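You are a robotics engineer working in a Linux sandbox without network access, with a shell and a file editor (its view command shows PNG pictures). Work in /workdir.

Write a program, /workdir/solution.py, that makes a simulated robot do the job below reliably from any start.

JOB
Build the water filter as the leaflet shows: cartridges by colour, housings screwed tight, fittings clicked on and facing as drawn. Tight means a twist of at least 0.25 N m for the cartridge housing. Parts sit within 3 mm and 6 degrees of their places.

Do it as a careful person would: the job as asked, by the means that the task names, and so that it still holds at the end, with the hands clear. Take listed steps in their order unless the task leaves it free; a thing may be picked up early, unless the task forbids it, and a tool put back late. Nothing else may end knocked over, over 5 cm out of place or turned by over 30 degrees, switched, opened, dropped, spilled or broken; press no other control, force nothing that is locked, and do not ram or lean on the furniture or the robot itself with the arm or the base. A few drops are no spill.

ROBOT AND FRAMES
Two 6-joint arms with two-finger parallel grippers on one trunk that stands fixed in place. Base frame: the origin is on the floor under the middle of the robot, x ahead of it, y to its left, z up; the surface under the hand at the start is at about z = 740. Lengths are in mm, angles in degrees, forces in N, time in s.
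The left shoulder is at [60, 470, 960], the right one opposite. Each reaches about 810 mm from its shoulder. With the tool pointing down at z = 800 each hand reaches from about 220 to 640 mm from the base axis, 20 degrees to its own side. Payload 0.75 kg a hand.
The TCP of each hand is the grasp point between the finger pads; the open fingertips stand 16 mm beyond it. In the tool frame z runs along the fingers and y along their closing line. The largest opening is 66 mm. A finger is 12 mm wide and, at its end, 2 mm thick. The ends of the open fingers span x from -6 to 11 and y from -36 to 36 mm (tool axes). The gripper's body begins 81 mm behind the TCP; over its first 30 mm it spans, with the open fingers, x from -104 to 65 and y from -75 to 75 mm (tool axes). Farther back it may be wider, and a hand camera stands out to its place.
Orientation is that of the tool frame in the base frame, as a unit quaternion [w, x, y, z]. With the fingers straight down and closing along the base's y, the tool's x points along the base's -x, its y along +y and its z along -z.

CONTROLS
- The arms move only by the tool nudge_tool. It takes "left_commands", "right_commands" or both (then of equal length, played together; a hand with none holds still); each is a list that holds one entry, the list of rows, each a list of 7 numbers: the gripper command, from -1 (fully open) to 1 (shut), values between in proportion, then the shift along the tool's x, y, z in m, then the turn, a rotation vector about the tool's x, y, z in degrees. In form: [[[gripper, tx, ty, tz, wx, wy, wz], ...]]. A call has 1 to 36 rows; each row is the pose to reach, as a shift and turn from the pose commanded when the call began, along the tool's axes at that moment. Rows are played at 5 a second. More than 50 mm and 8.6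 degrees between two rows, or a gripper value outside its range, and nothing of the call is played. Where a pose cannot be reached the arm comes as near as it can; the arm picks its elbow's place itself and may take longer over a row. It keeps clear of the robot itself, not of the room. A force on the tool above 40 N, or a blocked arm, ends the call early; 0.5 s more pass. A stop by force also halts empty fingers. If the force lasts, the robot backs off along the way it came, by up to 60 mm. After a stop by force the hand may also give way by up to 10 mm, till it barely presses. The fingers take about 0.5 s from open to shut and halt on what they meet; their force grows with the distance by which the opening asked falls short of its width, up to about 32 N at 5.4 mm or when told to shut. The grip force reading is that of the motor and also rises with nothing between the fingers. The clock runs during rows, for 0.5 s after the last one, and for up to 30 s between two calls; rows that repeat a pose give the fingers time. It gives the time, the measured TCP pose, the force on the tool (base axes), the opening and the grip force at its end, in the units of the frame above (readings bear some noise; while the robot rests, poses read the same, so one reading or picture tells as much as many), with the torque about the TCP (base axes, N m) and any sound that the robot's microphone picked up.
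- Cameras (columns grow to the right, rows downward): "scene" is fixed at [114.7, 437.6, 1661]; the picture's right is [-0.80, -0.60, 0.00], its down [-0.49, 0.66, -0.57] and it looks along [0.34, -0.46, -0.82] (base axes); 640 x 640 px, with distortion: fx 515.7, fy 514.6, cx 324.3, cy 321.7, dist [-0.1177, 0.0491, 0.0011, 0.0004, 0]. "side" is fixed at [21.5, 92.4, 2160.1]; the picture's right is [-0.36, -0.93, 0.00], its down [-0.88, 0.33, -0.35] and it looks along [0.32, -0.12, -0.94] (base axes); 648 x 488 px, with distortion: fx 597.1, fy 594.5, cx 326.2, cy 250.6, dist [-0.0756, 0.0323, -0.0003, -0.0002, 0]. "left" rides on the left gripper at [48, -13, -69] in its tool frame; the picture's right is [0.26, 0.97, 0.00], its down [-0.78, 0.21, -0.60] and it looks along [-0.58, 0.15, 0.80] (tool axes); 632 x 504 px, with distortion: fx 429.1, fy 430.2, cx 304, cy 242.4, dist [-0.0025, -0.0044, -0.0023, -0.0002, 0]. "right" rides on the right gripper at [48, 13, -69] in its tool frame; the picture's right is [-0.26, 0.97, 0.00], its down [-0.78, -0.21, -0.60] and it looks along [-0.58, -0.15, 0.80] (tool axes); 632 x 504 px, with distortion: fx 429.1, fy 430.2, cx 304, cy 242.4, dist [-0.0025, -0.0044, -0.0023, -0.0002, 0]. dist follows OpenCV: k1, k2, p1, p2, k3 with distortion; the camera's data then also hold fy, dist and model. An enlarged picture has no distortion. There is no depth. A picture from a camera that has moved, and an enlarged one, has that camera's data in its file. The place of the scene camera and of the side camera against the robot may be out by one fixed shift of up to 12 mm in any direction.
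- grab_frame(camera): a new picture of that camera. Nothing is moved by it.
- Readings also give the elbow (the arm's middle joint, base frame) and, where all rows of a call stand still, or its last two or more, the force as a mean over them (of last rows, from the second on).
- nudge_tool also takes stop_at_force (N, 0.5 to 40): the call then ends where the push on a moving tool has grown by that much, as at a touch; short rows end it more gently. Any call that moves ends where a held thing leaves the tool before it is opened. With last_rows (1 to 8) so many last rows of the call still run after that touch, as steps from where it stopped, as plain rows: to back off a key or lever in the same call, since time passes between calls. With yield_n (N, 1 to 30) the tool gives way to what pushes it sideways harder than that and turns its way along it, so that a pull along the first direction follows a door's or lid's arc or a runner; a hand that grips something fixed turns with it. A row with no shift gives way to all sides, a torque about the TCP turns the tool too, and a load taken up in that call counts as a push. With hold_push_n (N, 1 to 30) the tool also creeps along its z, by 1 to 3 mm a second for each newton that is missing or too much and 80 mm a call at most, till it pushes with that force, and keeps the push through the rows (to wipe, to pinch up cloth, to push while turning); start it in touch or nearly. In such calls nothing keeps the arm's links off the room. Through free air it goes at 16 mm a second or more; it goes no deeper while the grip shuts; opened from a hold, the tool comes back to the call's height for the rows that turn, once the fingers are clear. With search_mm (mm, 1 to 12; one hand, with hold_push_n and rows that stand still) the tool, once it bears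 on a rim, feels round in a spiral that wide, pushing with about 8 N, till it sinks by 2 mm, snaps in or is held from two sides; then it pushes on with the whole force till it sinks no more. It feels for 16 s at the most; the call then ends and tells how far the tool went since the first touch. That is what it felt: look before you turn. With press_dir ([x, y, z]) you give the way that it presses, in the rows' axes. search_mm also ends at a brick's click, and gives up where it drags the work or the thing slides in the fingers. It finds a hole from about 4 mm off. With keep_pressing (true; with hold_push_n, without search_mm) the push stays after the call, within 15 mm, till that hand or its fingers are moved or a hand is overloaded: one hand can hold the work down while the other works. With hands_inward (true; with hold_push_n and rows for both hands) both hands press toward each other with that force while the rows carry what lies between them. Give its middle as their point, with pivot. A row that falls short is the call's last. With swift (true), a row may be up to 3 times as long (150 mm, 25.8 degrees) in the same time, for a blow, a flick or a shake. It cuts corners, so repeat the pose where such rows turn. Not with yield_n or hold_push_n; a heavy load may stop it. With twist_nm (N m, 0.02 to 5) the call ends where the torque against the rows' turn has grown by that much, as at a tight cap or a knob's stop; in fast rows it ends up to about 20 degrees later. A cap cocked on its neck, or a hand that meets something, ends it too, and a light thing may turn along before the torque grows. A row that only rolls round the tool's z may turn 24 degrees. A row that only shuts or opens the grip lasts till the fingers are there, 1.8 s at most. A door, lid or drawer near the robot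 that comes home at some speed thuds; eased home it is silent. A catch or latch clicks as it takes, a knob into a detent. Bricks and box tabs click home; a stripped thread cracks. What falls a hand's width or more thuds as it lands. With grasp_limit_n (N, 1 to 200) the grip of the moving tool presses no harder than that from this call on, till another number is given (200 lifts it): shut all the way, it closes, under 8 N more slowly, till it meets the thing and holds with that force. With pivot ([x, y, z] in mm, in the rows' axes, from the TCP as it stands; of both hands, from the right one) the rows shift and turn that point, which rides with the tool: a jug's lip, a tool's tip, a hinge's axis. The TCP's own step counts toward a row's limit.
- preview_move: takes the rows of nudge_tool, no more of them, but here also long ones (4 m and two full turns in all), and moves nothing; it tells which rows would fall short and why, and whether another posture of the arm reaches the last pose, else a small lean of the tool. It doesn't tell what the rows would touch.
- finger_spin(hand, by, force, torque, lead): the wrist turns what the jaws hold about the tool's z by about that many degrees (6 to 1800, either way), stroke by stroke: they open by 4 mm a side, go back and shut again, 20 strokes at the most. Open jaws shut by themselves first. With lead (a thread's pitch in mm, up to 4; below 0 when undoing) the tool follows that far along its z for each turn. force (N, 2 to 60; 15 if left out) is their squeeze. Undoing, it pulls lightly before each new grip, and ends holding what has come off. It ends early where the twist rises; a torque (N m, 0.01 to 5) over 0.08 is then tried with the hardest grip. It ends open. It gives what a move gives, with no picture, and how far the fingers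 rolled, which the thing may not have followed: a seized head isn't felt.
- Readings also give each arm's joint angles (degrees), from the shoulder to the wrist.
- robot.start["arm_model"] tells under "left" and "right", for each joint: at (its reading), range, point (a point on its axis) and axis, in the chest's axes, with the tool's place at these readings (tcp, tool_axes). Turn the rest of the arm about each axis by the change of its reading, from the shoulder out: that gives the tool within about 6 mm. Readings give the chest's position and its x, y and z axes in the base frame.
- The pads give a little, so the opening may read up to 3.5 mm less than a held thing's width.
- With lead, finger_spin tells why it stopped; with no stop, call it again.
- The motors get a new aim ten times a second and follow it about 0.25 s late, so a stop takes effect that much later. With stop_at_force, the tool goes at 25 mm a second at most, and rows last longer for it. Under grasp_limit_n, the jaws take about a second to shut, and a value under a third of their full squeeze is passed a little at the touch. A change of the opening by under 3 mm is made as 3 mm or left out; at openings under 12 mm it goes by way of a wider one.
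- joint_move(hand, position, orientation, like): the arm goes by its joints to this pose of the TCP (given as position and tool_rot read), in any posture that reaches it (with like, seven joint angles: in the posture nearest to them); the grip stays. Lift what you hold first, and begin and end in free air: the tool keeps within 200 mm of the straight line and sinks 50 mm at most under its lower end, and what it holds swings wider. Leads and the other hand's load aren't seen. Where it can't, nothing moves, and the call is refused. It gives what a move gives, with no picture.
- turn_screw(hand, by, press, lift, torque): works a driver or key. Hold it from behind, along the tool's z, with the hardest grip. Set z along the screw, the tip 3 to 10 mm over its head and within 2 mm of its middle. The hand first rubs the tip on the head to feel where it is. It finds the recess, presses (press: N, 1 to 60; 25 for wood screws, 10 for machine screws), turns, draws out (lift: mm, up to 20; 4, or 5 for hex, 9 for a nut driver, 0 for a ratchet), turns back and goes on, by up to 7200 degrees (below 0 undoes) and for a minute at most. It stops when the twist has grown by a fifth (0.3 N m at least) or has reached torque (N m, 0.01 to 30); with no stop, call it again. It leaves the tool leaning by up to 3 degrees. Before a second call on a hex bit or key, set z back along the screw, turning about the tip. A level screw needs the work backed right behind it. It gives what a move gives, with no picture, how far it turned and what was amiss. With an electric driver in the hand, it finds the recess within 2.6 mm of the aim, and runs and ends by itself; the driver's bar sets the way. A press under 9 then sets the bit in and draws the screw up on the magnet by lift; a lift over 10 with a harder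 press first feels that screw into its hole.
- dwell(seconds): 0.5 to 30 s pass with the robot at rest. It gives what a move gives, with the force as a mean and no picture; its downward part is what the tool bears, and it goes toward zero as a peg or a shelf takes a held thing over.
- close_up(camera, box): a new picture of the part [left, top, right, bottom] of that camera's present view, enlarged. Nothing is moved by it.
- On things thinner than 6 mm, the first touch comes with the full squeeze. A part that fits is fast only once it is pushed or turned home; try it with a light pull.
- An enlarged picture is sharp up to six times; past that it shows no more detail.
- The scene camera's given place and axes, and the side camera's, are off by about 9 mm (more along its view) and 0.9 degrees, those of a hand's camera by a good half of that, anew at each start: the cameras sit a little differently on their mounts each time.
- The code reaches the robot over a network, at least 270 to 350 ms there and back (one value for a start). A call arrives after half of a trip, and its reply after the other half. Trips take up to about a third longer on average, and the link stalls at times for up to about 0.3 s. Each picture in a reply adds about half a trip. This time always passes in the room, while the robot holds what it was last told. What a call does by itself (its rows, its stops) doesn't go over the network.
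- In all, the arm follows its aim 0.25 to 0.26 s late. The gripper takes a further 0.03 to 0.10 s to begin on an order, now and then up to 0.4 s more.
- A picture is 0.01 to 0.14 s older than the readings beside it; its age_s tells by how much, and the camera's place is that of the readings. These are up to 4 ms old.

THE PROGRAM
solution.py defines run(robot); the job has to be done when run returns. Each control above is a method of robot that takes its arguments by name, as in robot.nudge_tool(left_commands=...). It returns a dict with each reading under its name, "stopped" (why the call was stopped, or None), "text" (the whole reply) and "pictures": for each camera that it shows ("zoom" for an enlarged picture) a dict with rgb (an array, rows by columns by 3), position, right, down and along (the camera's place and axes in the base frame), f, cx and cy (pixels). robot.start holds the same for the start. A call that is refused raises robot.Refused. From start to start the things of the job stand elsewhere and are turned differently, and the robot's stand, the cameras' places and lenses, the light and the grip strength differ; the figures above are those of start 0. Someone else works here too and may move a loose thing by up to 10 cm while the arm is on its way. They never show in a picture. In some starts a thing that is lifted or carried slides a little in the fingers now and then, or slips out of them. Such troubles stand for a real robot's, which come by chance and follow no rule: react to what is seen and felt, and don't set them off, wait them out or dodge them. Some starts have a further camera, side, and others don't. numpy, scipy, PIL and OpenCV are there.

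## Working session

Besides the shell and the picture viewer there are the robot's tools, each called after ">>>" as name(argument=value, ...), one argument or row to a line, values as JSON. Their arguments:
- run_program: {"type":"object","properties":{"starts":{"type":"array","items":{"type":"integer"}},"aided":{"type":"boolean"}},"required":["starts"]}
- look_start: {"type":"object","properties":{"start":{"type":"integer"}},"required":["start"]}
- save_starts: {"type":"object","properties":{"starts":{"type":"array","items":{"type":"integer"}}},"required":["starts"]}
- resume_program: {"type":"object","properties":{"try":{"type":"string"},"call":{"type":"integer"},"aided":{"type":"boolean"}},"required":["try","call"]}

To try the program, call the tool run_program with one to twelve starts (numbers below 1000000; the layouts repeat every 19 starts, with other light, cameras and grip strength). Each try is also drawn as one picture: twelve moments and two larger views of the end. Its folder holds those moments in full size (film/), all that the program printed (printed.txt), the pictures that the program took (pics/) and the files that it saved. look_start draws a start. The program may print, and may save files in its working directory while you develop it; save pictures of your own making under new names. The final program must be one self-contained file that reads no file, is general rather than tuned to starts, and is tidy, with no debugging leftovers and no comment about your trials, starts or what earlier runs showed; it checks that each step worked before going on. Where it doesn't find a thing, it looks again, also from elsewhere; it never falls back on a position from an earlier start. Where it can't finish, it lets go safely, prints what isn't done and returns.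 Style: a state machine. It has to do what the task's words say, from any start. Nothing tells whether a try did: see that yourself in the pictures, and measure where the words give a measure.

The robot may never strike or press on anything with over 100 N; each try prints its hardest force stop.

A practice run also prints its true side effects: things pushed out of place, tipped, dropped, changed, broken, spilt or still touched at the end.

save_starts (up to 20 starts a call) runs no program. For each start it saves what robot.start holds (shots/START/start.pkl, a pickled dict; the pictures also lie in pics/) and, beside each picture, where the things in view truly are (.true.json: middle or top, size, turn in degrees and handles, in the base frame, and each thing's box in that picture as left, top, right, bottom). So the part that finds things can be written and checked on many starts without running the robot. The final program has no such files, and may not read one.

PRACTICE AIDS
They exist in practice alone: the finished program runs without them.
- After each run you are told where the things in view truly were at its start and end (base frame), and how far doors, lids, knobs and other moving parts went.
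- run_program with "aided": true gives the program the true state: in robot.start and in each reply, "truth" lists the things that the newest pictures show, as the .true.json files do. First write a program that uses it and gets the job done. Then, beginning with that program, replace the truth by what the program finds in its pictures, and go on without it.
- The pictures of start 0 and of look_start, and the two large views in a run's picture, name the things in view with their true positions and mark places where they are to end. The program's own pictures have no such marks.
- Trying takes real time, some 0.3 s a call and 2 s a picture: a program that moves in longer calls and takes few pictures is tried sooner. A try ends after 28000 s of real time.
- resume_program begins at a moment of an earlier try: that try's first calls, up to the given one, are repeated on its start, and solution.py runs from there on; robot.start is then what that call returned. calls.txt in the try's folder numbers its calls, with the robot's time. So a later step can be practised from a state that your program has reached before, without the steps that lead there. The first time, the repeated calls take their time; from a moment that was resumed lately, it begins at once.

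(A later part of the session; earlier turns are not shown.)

View /workdir/v/a.jpg

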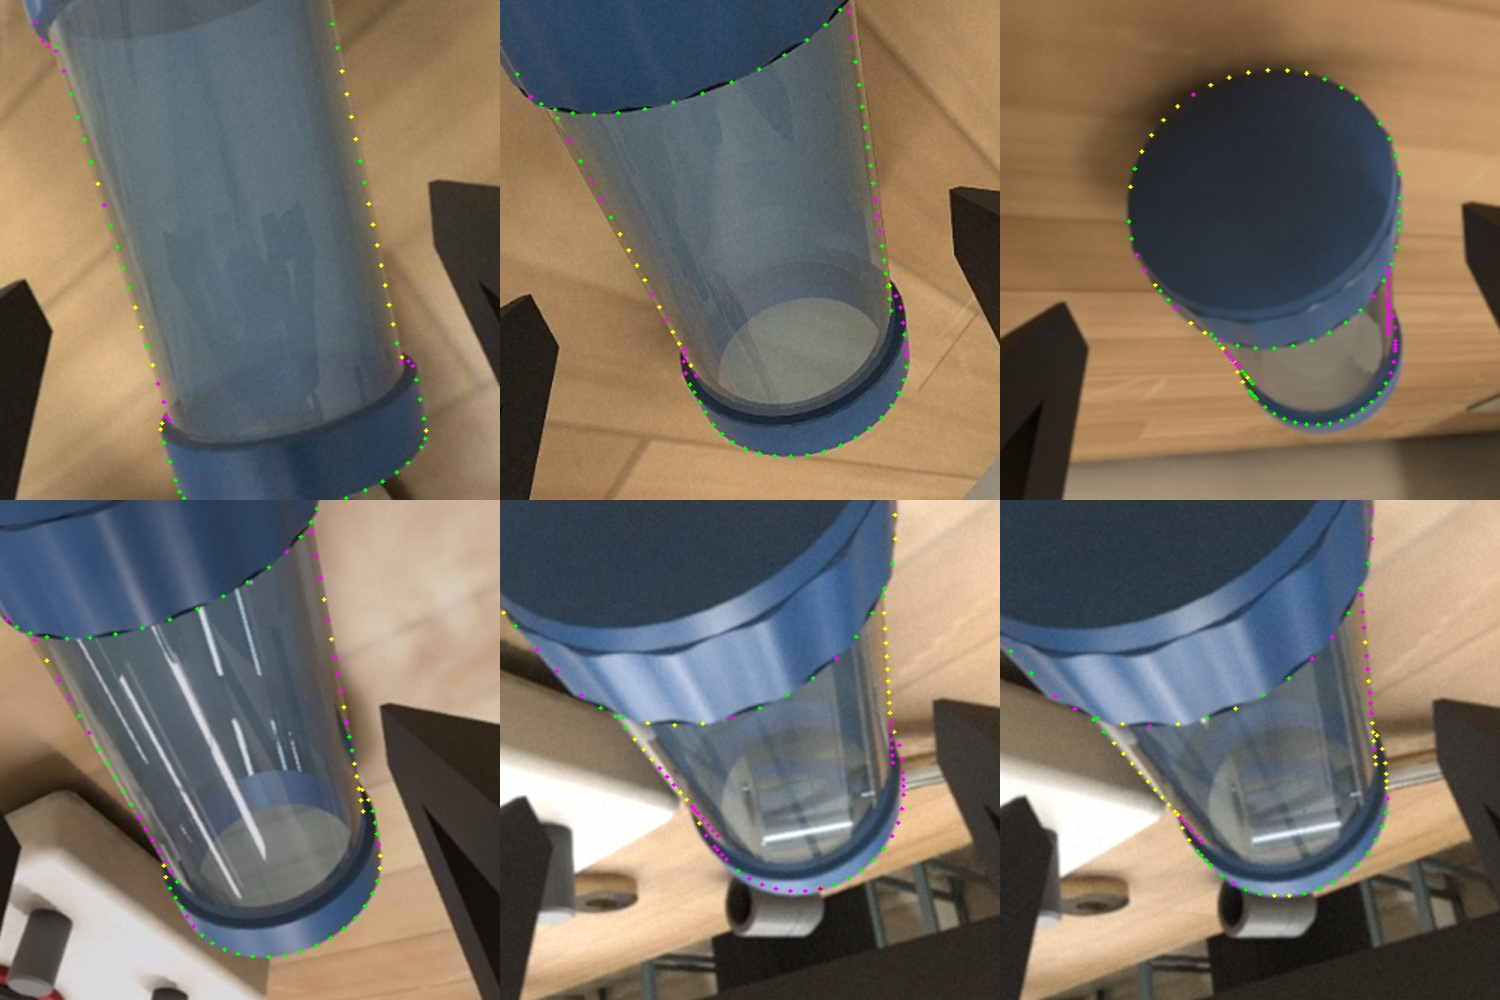

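```bash
cd /workdir && wc -l src/*.py && cat src/a_geometry.py src/b_shapes.py src/c_parts.py
```

```text
   177 src/a_geometry.py
   237 src/b_shapes.py
   161 src/c_parts.py
   178 src/d_vision.py
   173 src/e_search.py
   215 src/f_arm.py
   105 src/g_calibration.py
   216 src/h_world.py
   218 src/i_planner.py
   421 src/j_skills.py
   351 src/k_job.py
  2452 total
"""Builds the water filter of the leaflet with two arms.

Lengths are in mm and angles in degrees. A pose is a 4 x 4 matrix.
"""
import re
from contextlib import suppress
from functools import lru_cache
from itertools import product

import cv2
import numpy as np
from scipy.optimize import least_squares
from scipy.spatial import ConvexHull
from scipy.spatial.transform import Rotation

TABLE = 740.0
X, Y, Z = np.eye(3)
HANDS = ("left", "right")


# ---------------------------------------------------------------- geometry

def norm(v):
    return np.linalg.norm(v, axis=-1)


def unit(v):
    v = np.asarray(v, float)
    return v / (norm(v)[..., None] + 1e-12)


def dot(a, b):
    return (a * b).sum(-1)


def angle(a, b):
    return np.degrees(np.arccos(np.clip(dot(unit(a), unit(b)), -1, 1)))


def wrap(degrees):
    return (degrees + 180) % 360 - 180


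def rot(vector):
    """Rotation matrix of a rotation vector."""
    return Rotation.from_rotvec(np.radians(vector)).as_matrix()


def rot_vector(R):
    return np.degrees(Rotation.from_matrix(R[..., :3, :3]).as_rotvec())


def about(axis, degrees):
    """Rotation matrices about axis 0, 1 or 2."""
    a = np.radians(degrees)
    i, j = (axis + 1) % 3, (axis + 2) % 3
    R = np.zeros(np.shape(a) + (3, 3))
    R[..., axis, axis] = 1
    R[..., i, i] = R[..., j, j] = np.cos(a)
    R[..., j, i] = np.sin(a)
    R[..., i, j] = -np.sin(a)
    return R


def round_z(*headings):
    """Level directions."""
    return about(2, np.array(headings or range(0, 180, 15)))[..., 0]


def round_y(*slopes):
    return about(1, np.array(slopes, float))[..., 0]


def pose(p=(0, 0, 0), R=np.eye(3)):
    T = np.zeros(np.broadcast_shapes(np.shape(p)[:-1], np.shape(R)[:-2]) + (4, 4))
    T[..., :3, :3], T[..., :3, 3], T[..., 3, 3] = R, p, 1
    return T


def inverse(T):
    R = np.swapaxes(T[..., :3, :3], -1, -2)
    return pose(-(R @ T[..., :3, 3:])[..., 0], R)


def apply(T, points):
    points = np.asarray(points, float)
    if points.ndim == 1:
        return T[..., :3, :3] @ points + T[..., :3, 3]
    return points @ np.swapaxes(T[..., :3, :3], -1, -2) + T[..., None, :3, 3]


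def shifted(T, shift):
    return pose(shift) @ T


def moved(T, step, centre):
    """T shifted by step[:3] and turned by step[3:] about a point, in world axes."""
    R = rot(step[3:])
    return pose(centre + step[:3] - R @ centre, R) @ T


def difference(A, B, point=(0, 0, 0)):
    """The shift of a body point and the turn that lead from pose A to pose B."""
    turn = B[..., :3, :3] @ np.swapaxes(A[..., :3, :3], -1, -2)
    return np.concatenate([apply(B, point) - apply(A, point), rot_vector(turn)], -1)


def align(a, b):
    """The smallest rotation that takes direction a to direction b."""
    axis = np.cross(a, b)
    if norm(axis) < 1e-9:
        axis = np.cross(a, [0.3, 0.5, 0.8])
    return rot(unit(axis) * angle(a, b))


def levelled(T, height):
    """Pose T stood upright at a height."""
    return pose(np.r_[T[:2, 3], height], align(T[:3, 2], Z) @ T[:3, :3])


def heading(v):
    return np.degrees(np.arctan2(v[..., 1], v[..., 0]))


# ---------------------------------------------------------------- kinematics

SHOULDER = {"left": np.array([60.0, 470, 960]), "right": np.array([60.0, -470, 960])}
MIRROR = {"left": np.array([-1, 1, 1, -1, 1, -1]), "right": np.ones(6)}
UPPER_ARM, FOREARM, HAND_LENGTH = np.hypot(300, 60), 300.0, 199.8
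ELBOW_SET = np.degrees(np.arctan2(60, 300))
FLANGE = about(1, 90.0)
JOINT_RANGE = np.array([[-115, 115], [-80, 69.3], [30, 152], [-160, 160], [6, 123], [-171, 171]])


def chain(hand, q):
    """Tool pose, elbow, wrist and the six joint axes for joint angles q."""
    q = np.asarray(q, float) * MIRROR[hand]
    waist = about(2, q[..., 0])
    elbow = SHOULDER[hand] + (waist @ about(1, q[..., 1] + ELBOW_SET))[..., 2] * UPPER_ARM
    forearm = waist @ about(1, q[..., 1] + q[..., 2] - 90)
    wrist = elbow + forearm[..., 0] * FOREARM
    rolled = forearm @ about(0, q[..., 3])
    R = rolled @ about(1, q[..., 4]) @ about(0, q[..., 5]) @ FLANGE
    axes = np.stack([waist[..., 2], waist[..., 1], waist[..., 1],
                     forearm[..., 0], rolled[..., 1], R[..., 2]], -2)
    return pose(wrist + R[..., 2] * HAND_LENGTH, R), elbow, wrist, axes * MIRROR[hand][:, None]


def forward(hand, q):
    return chain(hand, q)[0]


def jacobian(hand, q):
    """Tool shift and turn for each degree of each joint."""
    T, elbow, wrist, axes = chain(hand, q)
    points = np.array([SHOULDER[hand]] * 2 + [elbow] + [wrist] * 3)
    return np.hstack([np.radians(np.cross(axes, T[:3, 3] - points)), axes]).T


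def joints_for(hand, T):
    """Elbow-up joint angles for tool poses; NaN where the arm is too short."""
    w = T[..., :3, 3] - T[..., :3, 2] * HAND_LENGTH - SHOULDER[hand]
    span, out = norm(w), norm(w[..., :2])
    cosine = (UPPER_ARM ** 2 + span ** 2 - FOREARM ** 2) / (2 * UPPER_ARM * span)
    upper = np.arctan2(out, w[..., 2]) - np.arccos(np.where(abs(cosine) <= 1, cosine, np.nan))
    pitch = np.degrees(np.arctan2(UPPER_ARM * np.cos(upper) - w[..., 2], out - UPPER_ARM * np.sin(upper)))
    lift = np.degrees(upper) - ELBOW_SET
    M = about(1, -pitch) @ about(2, -heading(w)) @ T[..., :3, :3] @ FLANGE.T
    wrist = np.degrees([np.arctan2(M[..., 1, 0], -M[..., 2, 0]), np.arccos(np.clip(M[..., 0, 0], -1, 1)),
                        np.arctan2(M[..., 0, 1], M[..., 0, 2])])
    return np.stack([heading(w), lift, pitch + 90 - lift, *wrist], -1) * MIRROR[hand]


def joint_margin(q):
    """How far the joints are from the ends of their working range."""
    margin = np.minimum(q - JOINT_RANGE[:, 0], JOINT_RANGE[:, 1] - q).min(-1)
    return np.nan_to_num(margin, nan=-99.0)


# ---------------------------------------------------------------- colours

# A tint is log(red / green), log(blue / green) and log brightness, all against the wood of the table.
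# A colour is a band between two tints: its ends, its half width and its range of brightness.
WOOD = np.array([0.21, -0.33, 4.9])
TINTS = {
    "any": (0, 0, 0, 0.1, 9, -9, 9),
    "pale": (-0.15, 0.16, 0, -0.04, 0.1, -0.7, 9),
    "wood": (-0.07, 0.07, 0.04, -0.09, 0.09, -0.7, 0.5),
    "dark": (0, 0, 0, 0.1, 9, -9, -0.5),
    "red": (0.5, 0.22, 1.6, 0.25, 0.27, -9, 9),
    "green": (-0.48, -0.02, -0.6, -0.5, 0.22, -9, 9),
    "blue": (-0.38, 0.52, -1.0, 1.0, 0.16, -9, 9),
    "yellow": (-0.12, -0.33, 0.08, -1.3, 0.16, -0.9, 9),
    "brass": (0.0, -0.3, 0.15, -1.0, 0.17, -9, 9),
    "orange": (0.25, -0.35, 0.45, -1.0, 0.17, -9, 9),
    "white": (-0.23, 0.33, -0.15, 0.22, 0.1, 0.1, 9),
    "dial": (-0.2, 0.3, -0.02, 0.04, 0.1, 0.1, 9),
    "grey": (-0.23, 0.33, -0.16, 0.25, 0.1, -1.3, 0.25),
    "black": (-0.2, 0.3, 0.0, 0.03, 0.13, -9, -0.5),
    "glass": (-0.2, 0.26, -0.5, 0.6, 0.1, -1.2, 0.3),
    "chrome": (-0.22, 0.32, -0.09, 0.14, 0.08, -1.3, 9),
}
COLOURS = list(TINTS)
BANDS = np.array(list(TINTS.values()), np.float32)


def tint(rgb):
    red, green, blue = np.moveaxis(np.log(rgb + np.float32(6)), -1, 0)
    return np.stack([red - green, blue - green, (red + green + blue) / 3], -1)


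def likeness(tints, colour):
    """How well tints match a colour, given by its number: from 0 to 1."""
    u0, v0, u1, v1, width, low, high = np.moveaxis(BANDS[colour], -1, 0)
    u, v, level = tints[..., 0] - u0, tints[..., 1] - v0, tints[..., 2]
    du, dv = u1 - u0, v1 - v0
    t = np.clip((u * du + v * dv) / (du * du + dv * dv), 0, 1)
    off = ((u - t * du) ** 2 + (v - t * dv) ** 2) / width ** 2
    return np.clip(np.minimum(level - low, high - level) * 4 + 0.5, 0, 1) / (1 + off ** 3)


# ---------------------------------------------------------------- shapes

class Cylinder:
    """A solid or hollow cylinder along the z of its frame."""

    def __init__(self, frame, radius, low, high, bore=0.0):
        self.into = inverse(frame @ pose(Z * (low + high) / 2))
        self.radius, self.half, self.bore = radius, (high - low) / 2, bore
        self.points = self.surface(9.0)

    def distance(self, points):
        p = apply(self.into, points)
        out = np.hypot(p[..., 0], p[..., 1])
        a, b = np.maximum(out - self.radius, self.bore - out if self.bore else -99), abs(p[..., 2]) - self.half
        return np.hypot(np.maximum(a, 0), np.maximum(b, 0)) + np.minimum(np.maximum(a, b), 0)

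    def crossing(self, points, eye, grow):
        """At which share of the way from each point to the eye the solid ends; 0 if it is not in the way."""
        p = apply(self.into, points)
< truncated lines 292-330 >
...ossing(self, points, eye, grow):
        height = points @ self.planes[:, :3].T + self.planes[:, 3] - grow
        rate = (eye - points) @ self.planes[:, :3].T + 1e-7
        enter = np.where(rate < 0, -height / rate, 0).max(1)
        leave = np.where(rate > 0, -height / rate, 1).min(1)
        return leave * (np.maximum(enter, 0) < np.minimum(leave, 1))

    def surface(self, spacing):
        points = []
        for i, a in enumerate(self.corners):
            for b in self.corners[:i]:
                points.append(np.linspace(a, b, int(norm(a - b) / spacing) + 2))
        points = np.vstack(points)
        points = points[self.distance(points) > -0.5]
        order = np.argsort(norm(points[:, None] - self.corners).min(1), kind="stable")
        first = np.unique(np.floor(points[order] / spacing), axis=0, return_index=True)[1]
        return points[order][first]


class Shape:
    """A rigid thing: edges and coloured marks by which it is seen, and solids that hide and collide."""

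    def __init__(self, spacing=3.0, solids=()):
        self.spacing = spacing
        self.solids, self._rims, self._limbs, self._marks = list(solids), [], [], []

    def _count(self, length, least):
        return max(least, int(length / self.spacing))

    def mark(self, points, colour):
        """Points on or just under the surface that show a colour."""
        self._marks.append(np.c_[points, np.full(len(points), COLOURS.index(colour))])
        return self

    def rim(self, points, along, faces, outward, colour, crease, convex=True):
        """Edge points between two faces; a crease shows even where it is no outline."""
        columns = [points, along, *faces, outward, [COLOURS.index(colour), crease, convex]]
        self._rims.append(np.stack([np.broadcast_to(c, points.shape) for c in columns], 1))

    def limb(self, a, b, radii, colour, least=1, facing=np.zeros(3)):
        """The two outlines of a cone from a to b, where they face the given way."""
        length = norm(b - a)
        count = self._count(length, least)
        t = (np.arange(count)[:, None] + 0.5) / count
        slope = (radii[0] - radii[1]) / np.hypot(length, radii[0] - radii[1])
        for side in (1, -1):
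            data = np.hstack([radii[0] + t * (radii[1] - radii[0]), t * 0 + slope, t * 0 + side])
            columns = [a + t * (b - a), unit(b - a), facing, data, [COLOURS.index(colour)] * 3]
            self._limbs.append(np.stack([np.broadcast_to(c, data.shape) for c in columns], 1))

    def lathe(self, profile, colour, frame=np.eye(4), creases=(), bore=0.0):
        """A turned body; the profile is (radius, height) from below, round the outside, to above."""
        profile = np.array(profile, float)
        steps = np.diff(profile, axis=0)
        normals = unit(np.c_[steps[:, 1], -steps[:, 0]])
        axis = frame[:3, 2]
        for i, (radius, height) in enumerate(profile[1:-1], 1):
            count = self._count(2 * np.pi * round(radius), 14)
            out = about(2, 5 + np.arange(count) * 360 / count)[..., 0] @ frame[:3, :3].T
            faces = [out * n[0] + axis * n[1] for n in normals[i - 1:i + 1]]
            convex = steps[i - 1, 0] * steps[i, 1] > steps[i - 1, 1] * steps[i, 0]
            self.rim(apply(frame, Z * height) + out * radius, np.cross(axis, out), faces,
                     faces[0] + faces[1], colour, i in creases, convex)
        for a, b in zip(profile, profile[1:]):
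            if b[1] - a[1] > 1.6:
                self.limb(apply(frame, Z * a[1]), apply(frame, Z * b[1]), (a[0], b[0]), colour)
                self.solids.append(Cylinder(frame, (a[0] + b[0]) / 2, a[1], b[1], bore))
                self.mark(self.solids[-1].surface(self.spacing * 2, 2.8), colour)
        return self

    def tube(self, path, radius, colour):
        path = np.array(path, float)
        for a, b in zip(path, path[1:]):
            self.limb(a, b, (radius, radius), colour)
            self.solids.append(Cylinder(pose(a, align(Z, b - a)), radius, 0, norm(b - a)))
            self.mark(np.linspace(a, b, int(norm(b - a) / 1.5)), colour)
        return self

    def patch(self, corners, colour):
        """A flat marking, its corners anticlockwise."""
        corners = np.array(corners, float)
        up = unit(np.cross(corners[1] - corners[0], corners[2] - corners[1]))
        for a, b in zip(corners, np.roll(corners, -1, 0)):
            count = self._count(norm(b - a), 3)
            points = a + (np.arange(count)[:, None] + 1) / (count + 1) * (b - a)
            self.rim(points, unit(b - a), (up, up), np.cross(unit(b - a), up), colour, True)
            self.mark(points + 5 * np.cross(up, unit(b - a)), colour)
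        return self

    def block(self, xs, ys, zs, colour):
        """A box with the four edges of its top."""
        corners = np.array([(xs[i], ys[j], zs[1]) for i, j in ((0, 0), (1, 0), (1, 1), (0, 1))], float)
        for a, b in zip(corners, np.roll(corners, -1, 0)):
            out = np.cross(unit(b - a), Z)
            points = np.linspace(a, b, self._count(norm(b - a), 3) + 2)[1:-1]
            self.rim(points, unit(b - a), (Z, out), Z + out, colour, True)
        self.solids.append(Hull.box(xs, ys, zs))
        return self

    def finish(self):
        self.rims = np.concatenate(self._rims or [np.zeros((0, 6, 3))]).transpose(1, 0, 2)
        self.limbs = np.concatenate(self._limbs or [np.zeros((0, 5, 3))]).transpose(1, 0, 2)
        self.marks = np.concatenate(self._marks or [np.zeros((0, 4))])
        self.cloud = np.vstack([solid.points for solid in self.solids])
        self.centre = (self.cloud.min(0) + self.cloud.max(0)) / 2
        self.size = norm(self.cloud - self.centre).max()
        return self

    def distance(self, points):
        return np.min([solid.distance(points) for solid in self.solids], 0)

    def crossing(self, points, eye, grow):
        return np.max([solid.crossing(points, eye, grow) for solid in self.solids], 0)

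    def hides(self, points, eye, grow):
        return self.crossing(points, eye, grow) > 0

    def edges(self, eye):
        """All edge samples: place, tangent, outward, colour, and whether the eye sees them."""
        points, along, first, second, outward, flags = self.rims
        front = [dot(eye - points, face) > 0 for face in (first, second)]
        shown = ((front[0] != front[1]) & (flags[:, 2] > 0)) | (front[0] & front[1] & (flags[:, 1] > 0))
        middle, axis, facing, data, colour = self.limbs
        radius, slope, side = data.T[..., None]
        level = dot(eye - middle, axis)[:, None]
        toward = eye - middle - axis * level
        flat = np.sqrt(1 - slope ** 2)
        cosine = (radius - slope * level / flat) / (norm(toward)[:, None] + 1e-9)
        sine = np.sqrt(np.maximum(1 - cosine ** 2, 0))
        out = unit(toward) * cosine + np.cross(axis, unit(toward)) * sine * side
        points = np.vstack([points, middle + out * radius])
        shown = np.r_[shown, (sine[:, 0] > 0) & (dot(out, facing) >= 0)]
        shown[shown] = ~self.hides(points[shown], eye, -0.4)
        return (points, np.vstack([along, axis * flat - out * slope]),
                np.vstack([outward, out * flat + axis * slope]),
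                np.r_[flags[:, 0], colour[:, 0]].astype(int), shown)


# ---------------------------------------------------------------- the kit

DECK = 30.0
STATIONS = {"sediment": -84.0, "carbon": 0.0, "resin": 84.0}
WRAPS = {"sediment": "pale", "carbon": "black", "resin": "orange"}
INLET, GAUGE_PIN, TAP_PIN, CAP_PIN = (-152, 30), (-152, -30), (152, 30), (152, -30)


def pin(radius, low, high, bevel=0.8):
    return [(0, low), (radius, low), (radius, high - bevel), (radius - bevel, high), (0, high)]


def base_shape():
    shape = Shape(4.0)
    for name, x in STATIONS.items():
        shape.lathe(pin(21.2, 0, 14.6), "grey", pose([x, 0, DECK]))
        shape.lathe(pin(6.27, 14.6, 30.8, 1.2), "grey", pose([x, 0, DECK]))
        shape.patch([(x + a, b, DECK + 0.2) for a, b in ((-20.1, -50), (20.1, -50), (20.1, -35.8), (-20.1, -35.8))],
                    WRAPS[name])
    shape.lathe(pin(6.8, 0, 15.8), "brass", pose([*GAUGE_PIN, DECK]))
    shape.lathe(pin(10.35, 0, 14.8)[:-1] + [(6.15, 14.8), (6.15, 10)], "grey", pose([*INLET, DECK]), [4])
    for place in (TAP_PIN, CAP_PIN):
        shape.lathe(pin(6.8, 0, 23.8), "grey", pose([*place, DECK]))
    for out, half, length in ((X, 179.6, 48), (-X, 179.6, 48), (Y, 57.6, 170), (-Y, 57.6, 170)):
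        middle, along = out * (half - 5.3) + Z * (DECK - 5.3), np.cross(Z, out) * length
        shape.limb(middle - along, middle + along, (5.3, 5.3), "white", facing=out + Z * 0.8)
    shape.mark([(x, y, DECK) for x in range(-170, 171, 20) for y in (-29, 30, 46) if abs(x) < 135 or y > 40], "white")
    shape.solids.append(Hull([(x * (180 - cut), y * (58 - cut), z) for x in (1, -1) for y in (1, -1)
                              for cut, z in ((0.5, 0), (0.5, DECK - 5.5), (5.5, DECK))]))
    return shape.finish()


def cartridge_shape(colour):
    return (Shape().lathe([(6.8, 4), (6.8, 0), (17.4, 0), (18, 0.6), (18, 4.7), (0, 4.7)], "white", creases=[1])
            .lathe([(17.9, 4.7), (17.9, 80.1)], colour)
            .lathe([(0, 80.1), (18, 80.1), (18, 84.2), (17.4, 84.8), (6.8, 84.8), (6.8, 81)], "white", creases=[4])
            .finish())


def housing_shape():
    return (Shape(4.0).lathe([(21.6, 3), (21.6, 0), (26.9, 0), (27.7, 0.8), (27.7, 14), (0, 14)], "blue", creases=[1])
            .lathe([(25.3, 14), (25.3, 91.6)], "glass")
            .lathe([(0, 91.6), (27.5, 91.6), (27.5, 106.9), (26, 110.4), (16, 112.2), (0, 113.2)], "blue").finish())


def gauge_shape():
    dial = pose([0, 0, 45], about(0, -90))
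    return (Shape(2.5).lathe([(7.3, 3), (7.3, 0), (12.5, 0), (13, 0.5), (13, 17.2), (11.3, 17.2), (6.1, 27.5)],
                             "brass", creases=[1])
            .lathe([(0, -8), (20.9, -8), (20.9, 6.2), (19, 8.1), (0, 8.1)], "black", dial)
            .patch(apply(dial, round_z(*range(360, 0, -24)) * 19 - Z * 8.1), "dial").finish())


def elbow_shape():
    nozzle = pose([0, 0, 34], about(1, -90))
    return (Shape(2.0).lathe([(10.9, 3), (10.9, 0), (15, 0), (15.5, 0.5), (15.5, 37.7), (11.5, 43.9), (0, 43.9)],
                             "grey", creases=[1])
            .lathe([(8, 13), (8, 28), (0, 28)], "grey", nozzle)
            .lathe([(0, 28.1), (6.8, 28.1), (6.8, 31.8), (3.4, 31.8), (3.4, 29)], "blue", nozzle, [1, 3]).finish())


def faucet_shape():
    path = [(0, 32.6), (0, 96), (1.2, 103.1), (5.5, 112), (13.5, 119.9), (24.8, 124.4), (33, 124.8), (44, 124.8),
            (54.7, 123), (62.4, 114.9), (65, 107), (65, 84.6)]
    return (Shape().lathe([(7.2, 3), (7.2, 0), (15.3, 0), (15.8, 0.5), (15.8, 28), (5.3, 32.6)], "chrome", creases=[1])
            .tube([(x, 0, z) for x, z in path], 5.3, "chrome")
            .lathe([(5.3, -1), (5.3, 0), (0, 0)], "chrome", pose([65, 0, 84.6], about(0, 180))).finish())


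def leaflet_shape():
    card = [(0, 210, 0), (0, -210, 0), (150, -210, 268), (150, 210, 268)]
    shape = Shape(12.0).patch(card, "white")
    shape.solids.append(Hull(card + [(193, y, 0) for y in (210, -210)]))
    return shape.finish()


def rack_shape():
    shape = Shape(5.0).block((-70, 70), (-105, 105), (0, 16), "any")
    for y in (-75, -25, 25, 75):
        shape.lathe([(9, 16.1), (6.7, 16.1), (6.7, 14)], "any", pose([-45, y, 0]), [1])
        shape.mark([(-45, y, 16)], "dark")
    for y in (-68, 0, 68):
        shape.mark(about(2, np.arange(0, 360, 45))[..., 0] * 25 + [22.5, y, 27], "red")
    shape.solids.append(Hull.box((12, 33), (-102, 102), (16, 24)))
    return shape.finish()


SHAPES = {
    "leaflet": leaflet_shape(),
    "rack": rack_shape(),
    "base": base_shape(),
    **{name: cartridge_shape(colour) for name, colour in WRAPS.items()},
    "housing": housing_shape(),
    "gauge": gauge_shape(),
    "elbow": elbow_shape(),
    "faucet": faucet_shape(),
    "seal": Shape().lathe([(21.9, 1), (21.9, 0), (27.7, 0), (27.7, 4.6), (21.9, 4.6), (21.9, 0), (23, 0)],
                          "red", bore=21.9).finish(),
    "plug": Shape(2.0).lathe([(0, 0), (5.6, 0), (6.2, 0.6), (6.2, 9.8), (11.4, 9.8), (11.4, 18.9), (10.4, 19.9),
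                              (0, 19.9)], "green").finish(),
    "strainer": Shape(2.0).lathe([(0, 0), (5.2, 0), (5.8, 0.6), (5.8, 13.3)], "any")
    .lathe([(0, 13.3), (9.8, 13.3), (9.8, 21.4), (9.3, 21.9), (4.8, 21.9), (4.8, 17)], "yellow", creases=[4]).finish(),
    "cap": Shape(2.5).lathe([(7.3, 3), (7.3, 0), (14.5, 0), (14.5, 21.3), (11, 24.8), (0, 24.8)],
                            "blue", creases=[1]).finish(),
    "collar": Shape(2.5).lathe([(7.3, 4), (7.3, 0), (17.8, 0), (17.4, 9), (7.3, 9), (7.3, 5)],
                               "chrome", creases=[1, 2, 3, 4], bore=7.3).finish(),
    "stand": Shape().lathe([(0, 0), (35, 0), (35, 10.4), (6.7, 10.4), (6.7, 24.7), (0, 24.7)],
                           "chrome", creases=[2]).finish(),
}

ROUND = {*STATIONS, "housing", "seal", "plug", "strainer", "cap", "collar", "stand"}
FACING = {"gauge", "elbow", "faucet"}
CLICKING = FACING | {"cap"}
COUNTS = {"seal": 3, "plug": 3, "housing": 3, "collar": 2}


def resting(kind, tilt=0.0, roll=0.0, height=0.0):
    """The pose, over the origin, of a thing that rests tipped so far on a top of that height."""
    T = pose(R=about(1, tilt) @ about(2, roll))
    low = apply(T, SHAPES[kind].cloud)[:, 2].min()
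    return shifted(T, np.r_[-apply(T, SHAPES[kind].centre)[:2], height - low])


# The ways in which a thing can rest: upright first, then as (tilt, roll).
TIPPED = {
    **{name: [(90, 0)] for name in STATIONS},
    "housing": [(90, 0), (180, 0)],
    "plug": [(62, 0), (180, 0)],
    "strainer": [(72, 0), (180, 0)],
    "cap": [(90, 0), (180, 0)],
    "gauge": [(96.2, 90), (96.2, -90)],
    "elbow": [(90, 105.8), (90, -105.8), (180, 0)],
    "faucet": [(96.4, 90), (96.4, -90)],
}
RESTS = {kind: [resting(kind, *way) for way in [(0, 0), *TIPPED.get(kind, [])]] for kind in SHAPES}
ON_STAND, STAND_PIN = pose(Z * 10.4), 14.3
LEANING = pose(Z * 1.8, about(1, 4.5))

OPEN = 66.0
TIP = np.array([3.0, 0, 16])
FINGER = np.array([(x, y, z) for z, xs, ys in (
    (16.3, (-1, 8), (0, 2)), (-30, (-17, 21), (4,)), (-30, (-9, 13), (25,)), (-47, (-24, 28), (5.5,)),
    (-47, (-20, 24), (28.5,)), (-73, (-24, 28), (8, 28.5))) for x in xs for y in ys])


@lru_cache(None)
def fingers_shape(width):
    return Shape(solids=[Hull((FINGER + Y * width / 2) * [1, sign, 1]) for sign in (1, -1)]).finish()


@lru_cache(None)
def hand_shape(hand, width):
    side = 13 if hand == "right" else -13
    return Shape(solids=fingers_shape(width).solids + [
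        Hull.box((-25, 24), (-76, 76), (-100, -73)),
        Hull([(x, side + y, z) for x, z in ((56, -66), (38, -79), (68, -83), (51, -96)) for y in (-13, 13)]),
        Hull.box((-40, 55), (-24, 24), (-135, -95)),
        Hull.box((-104, -40), (-26, 26), (-140, -95)),
        Cylinder(np.eye(4), 38, -220, -135)]).finish()
```

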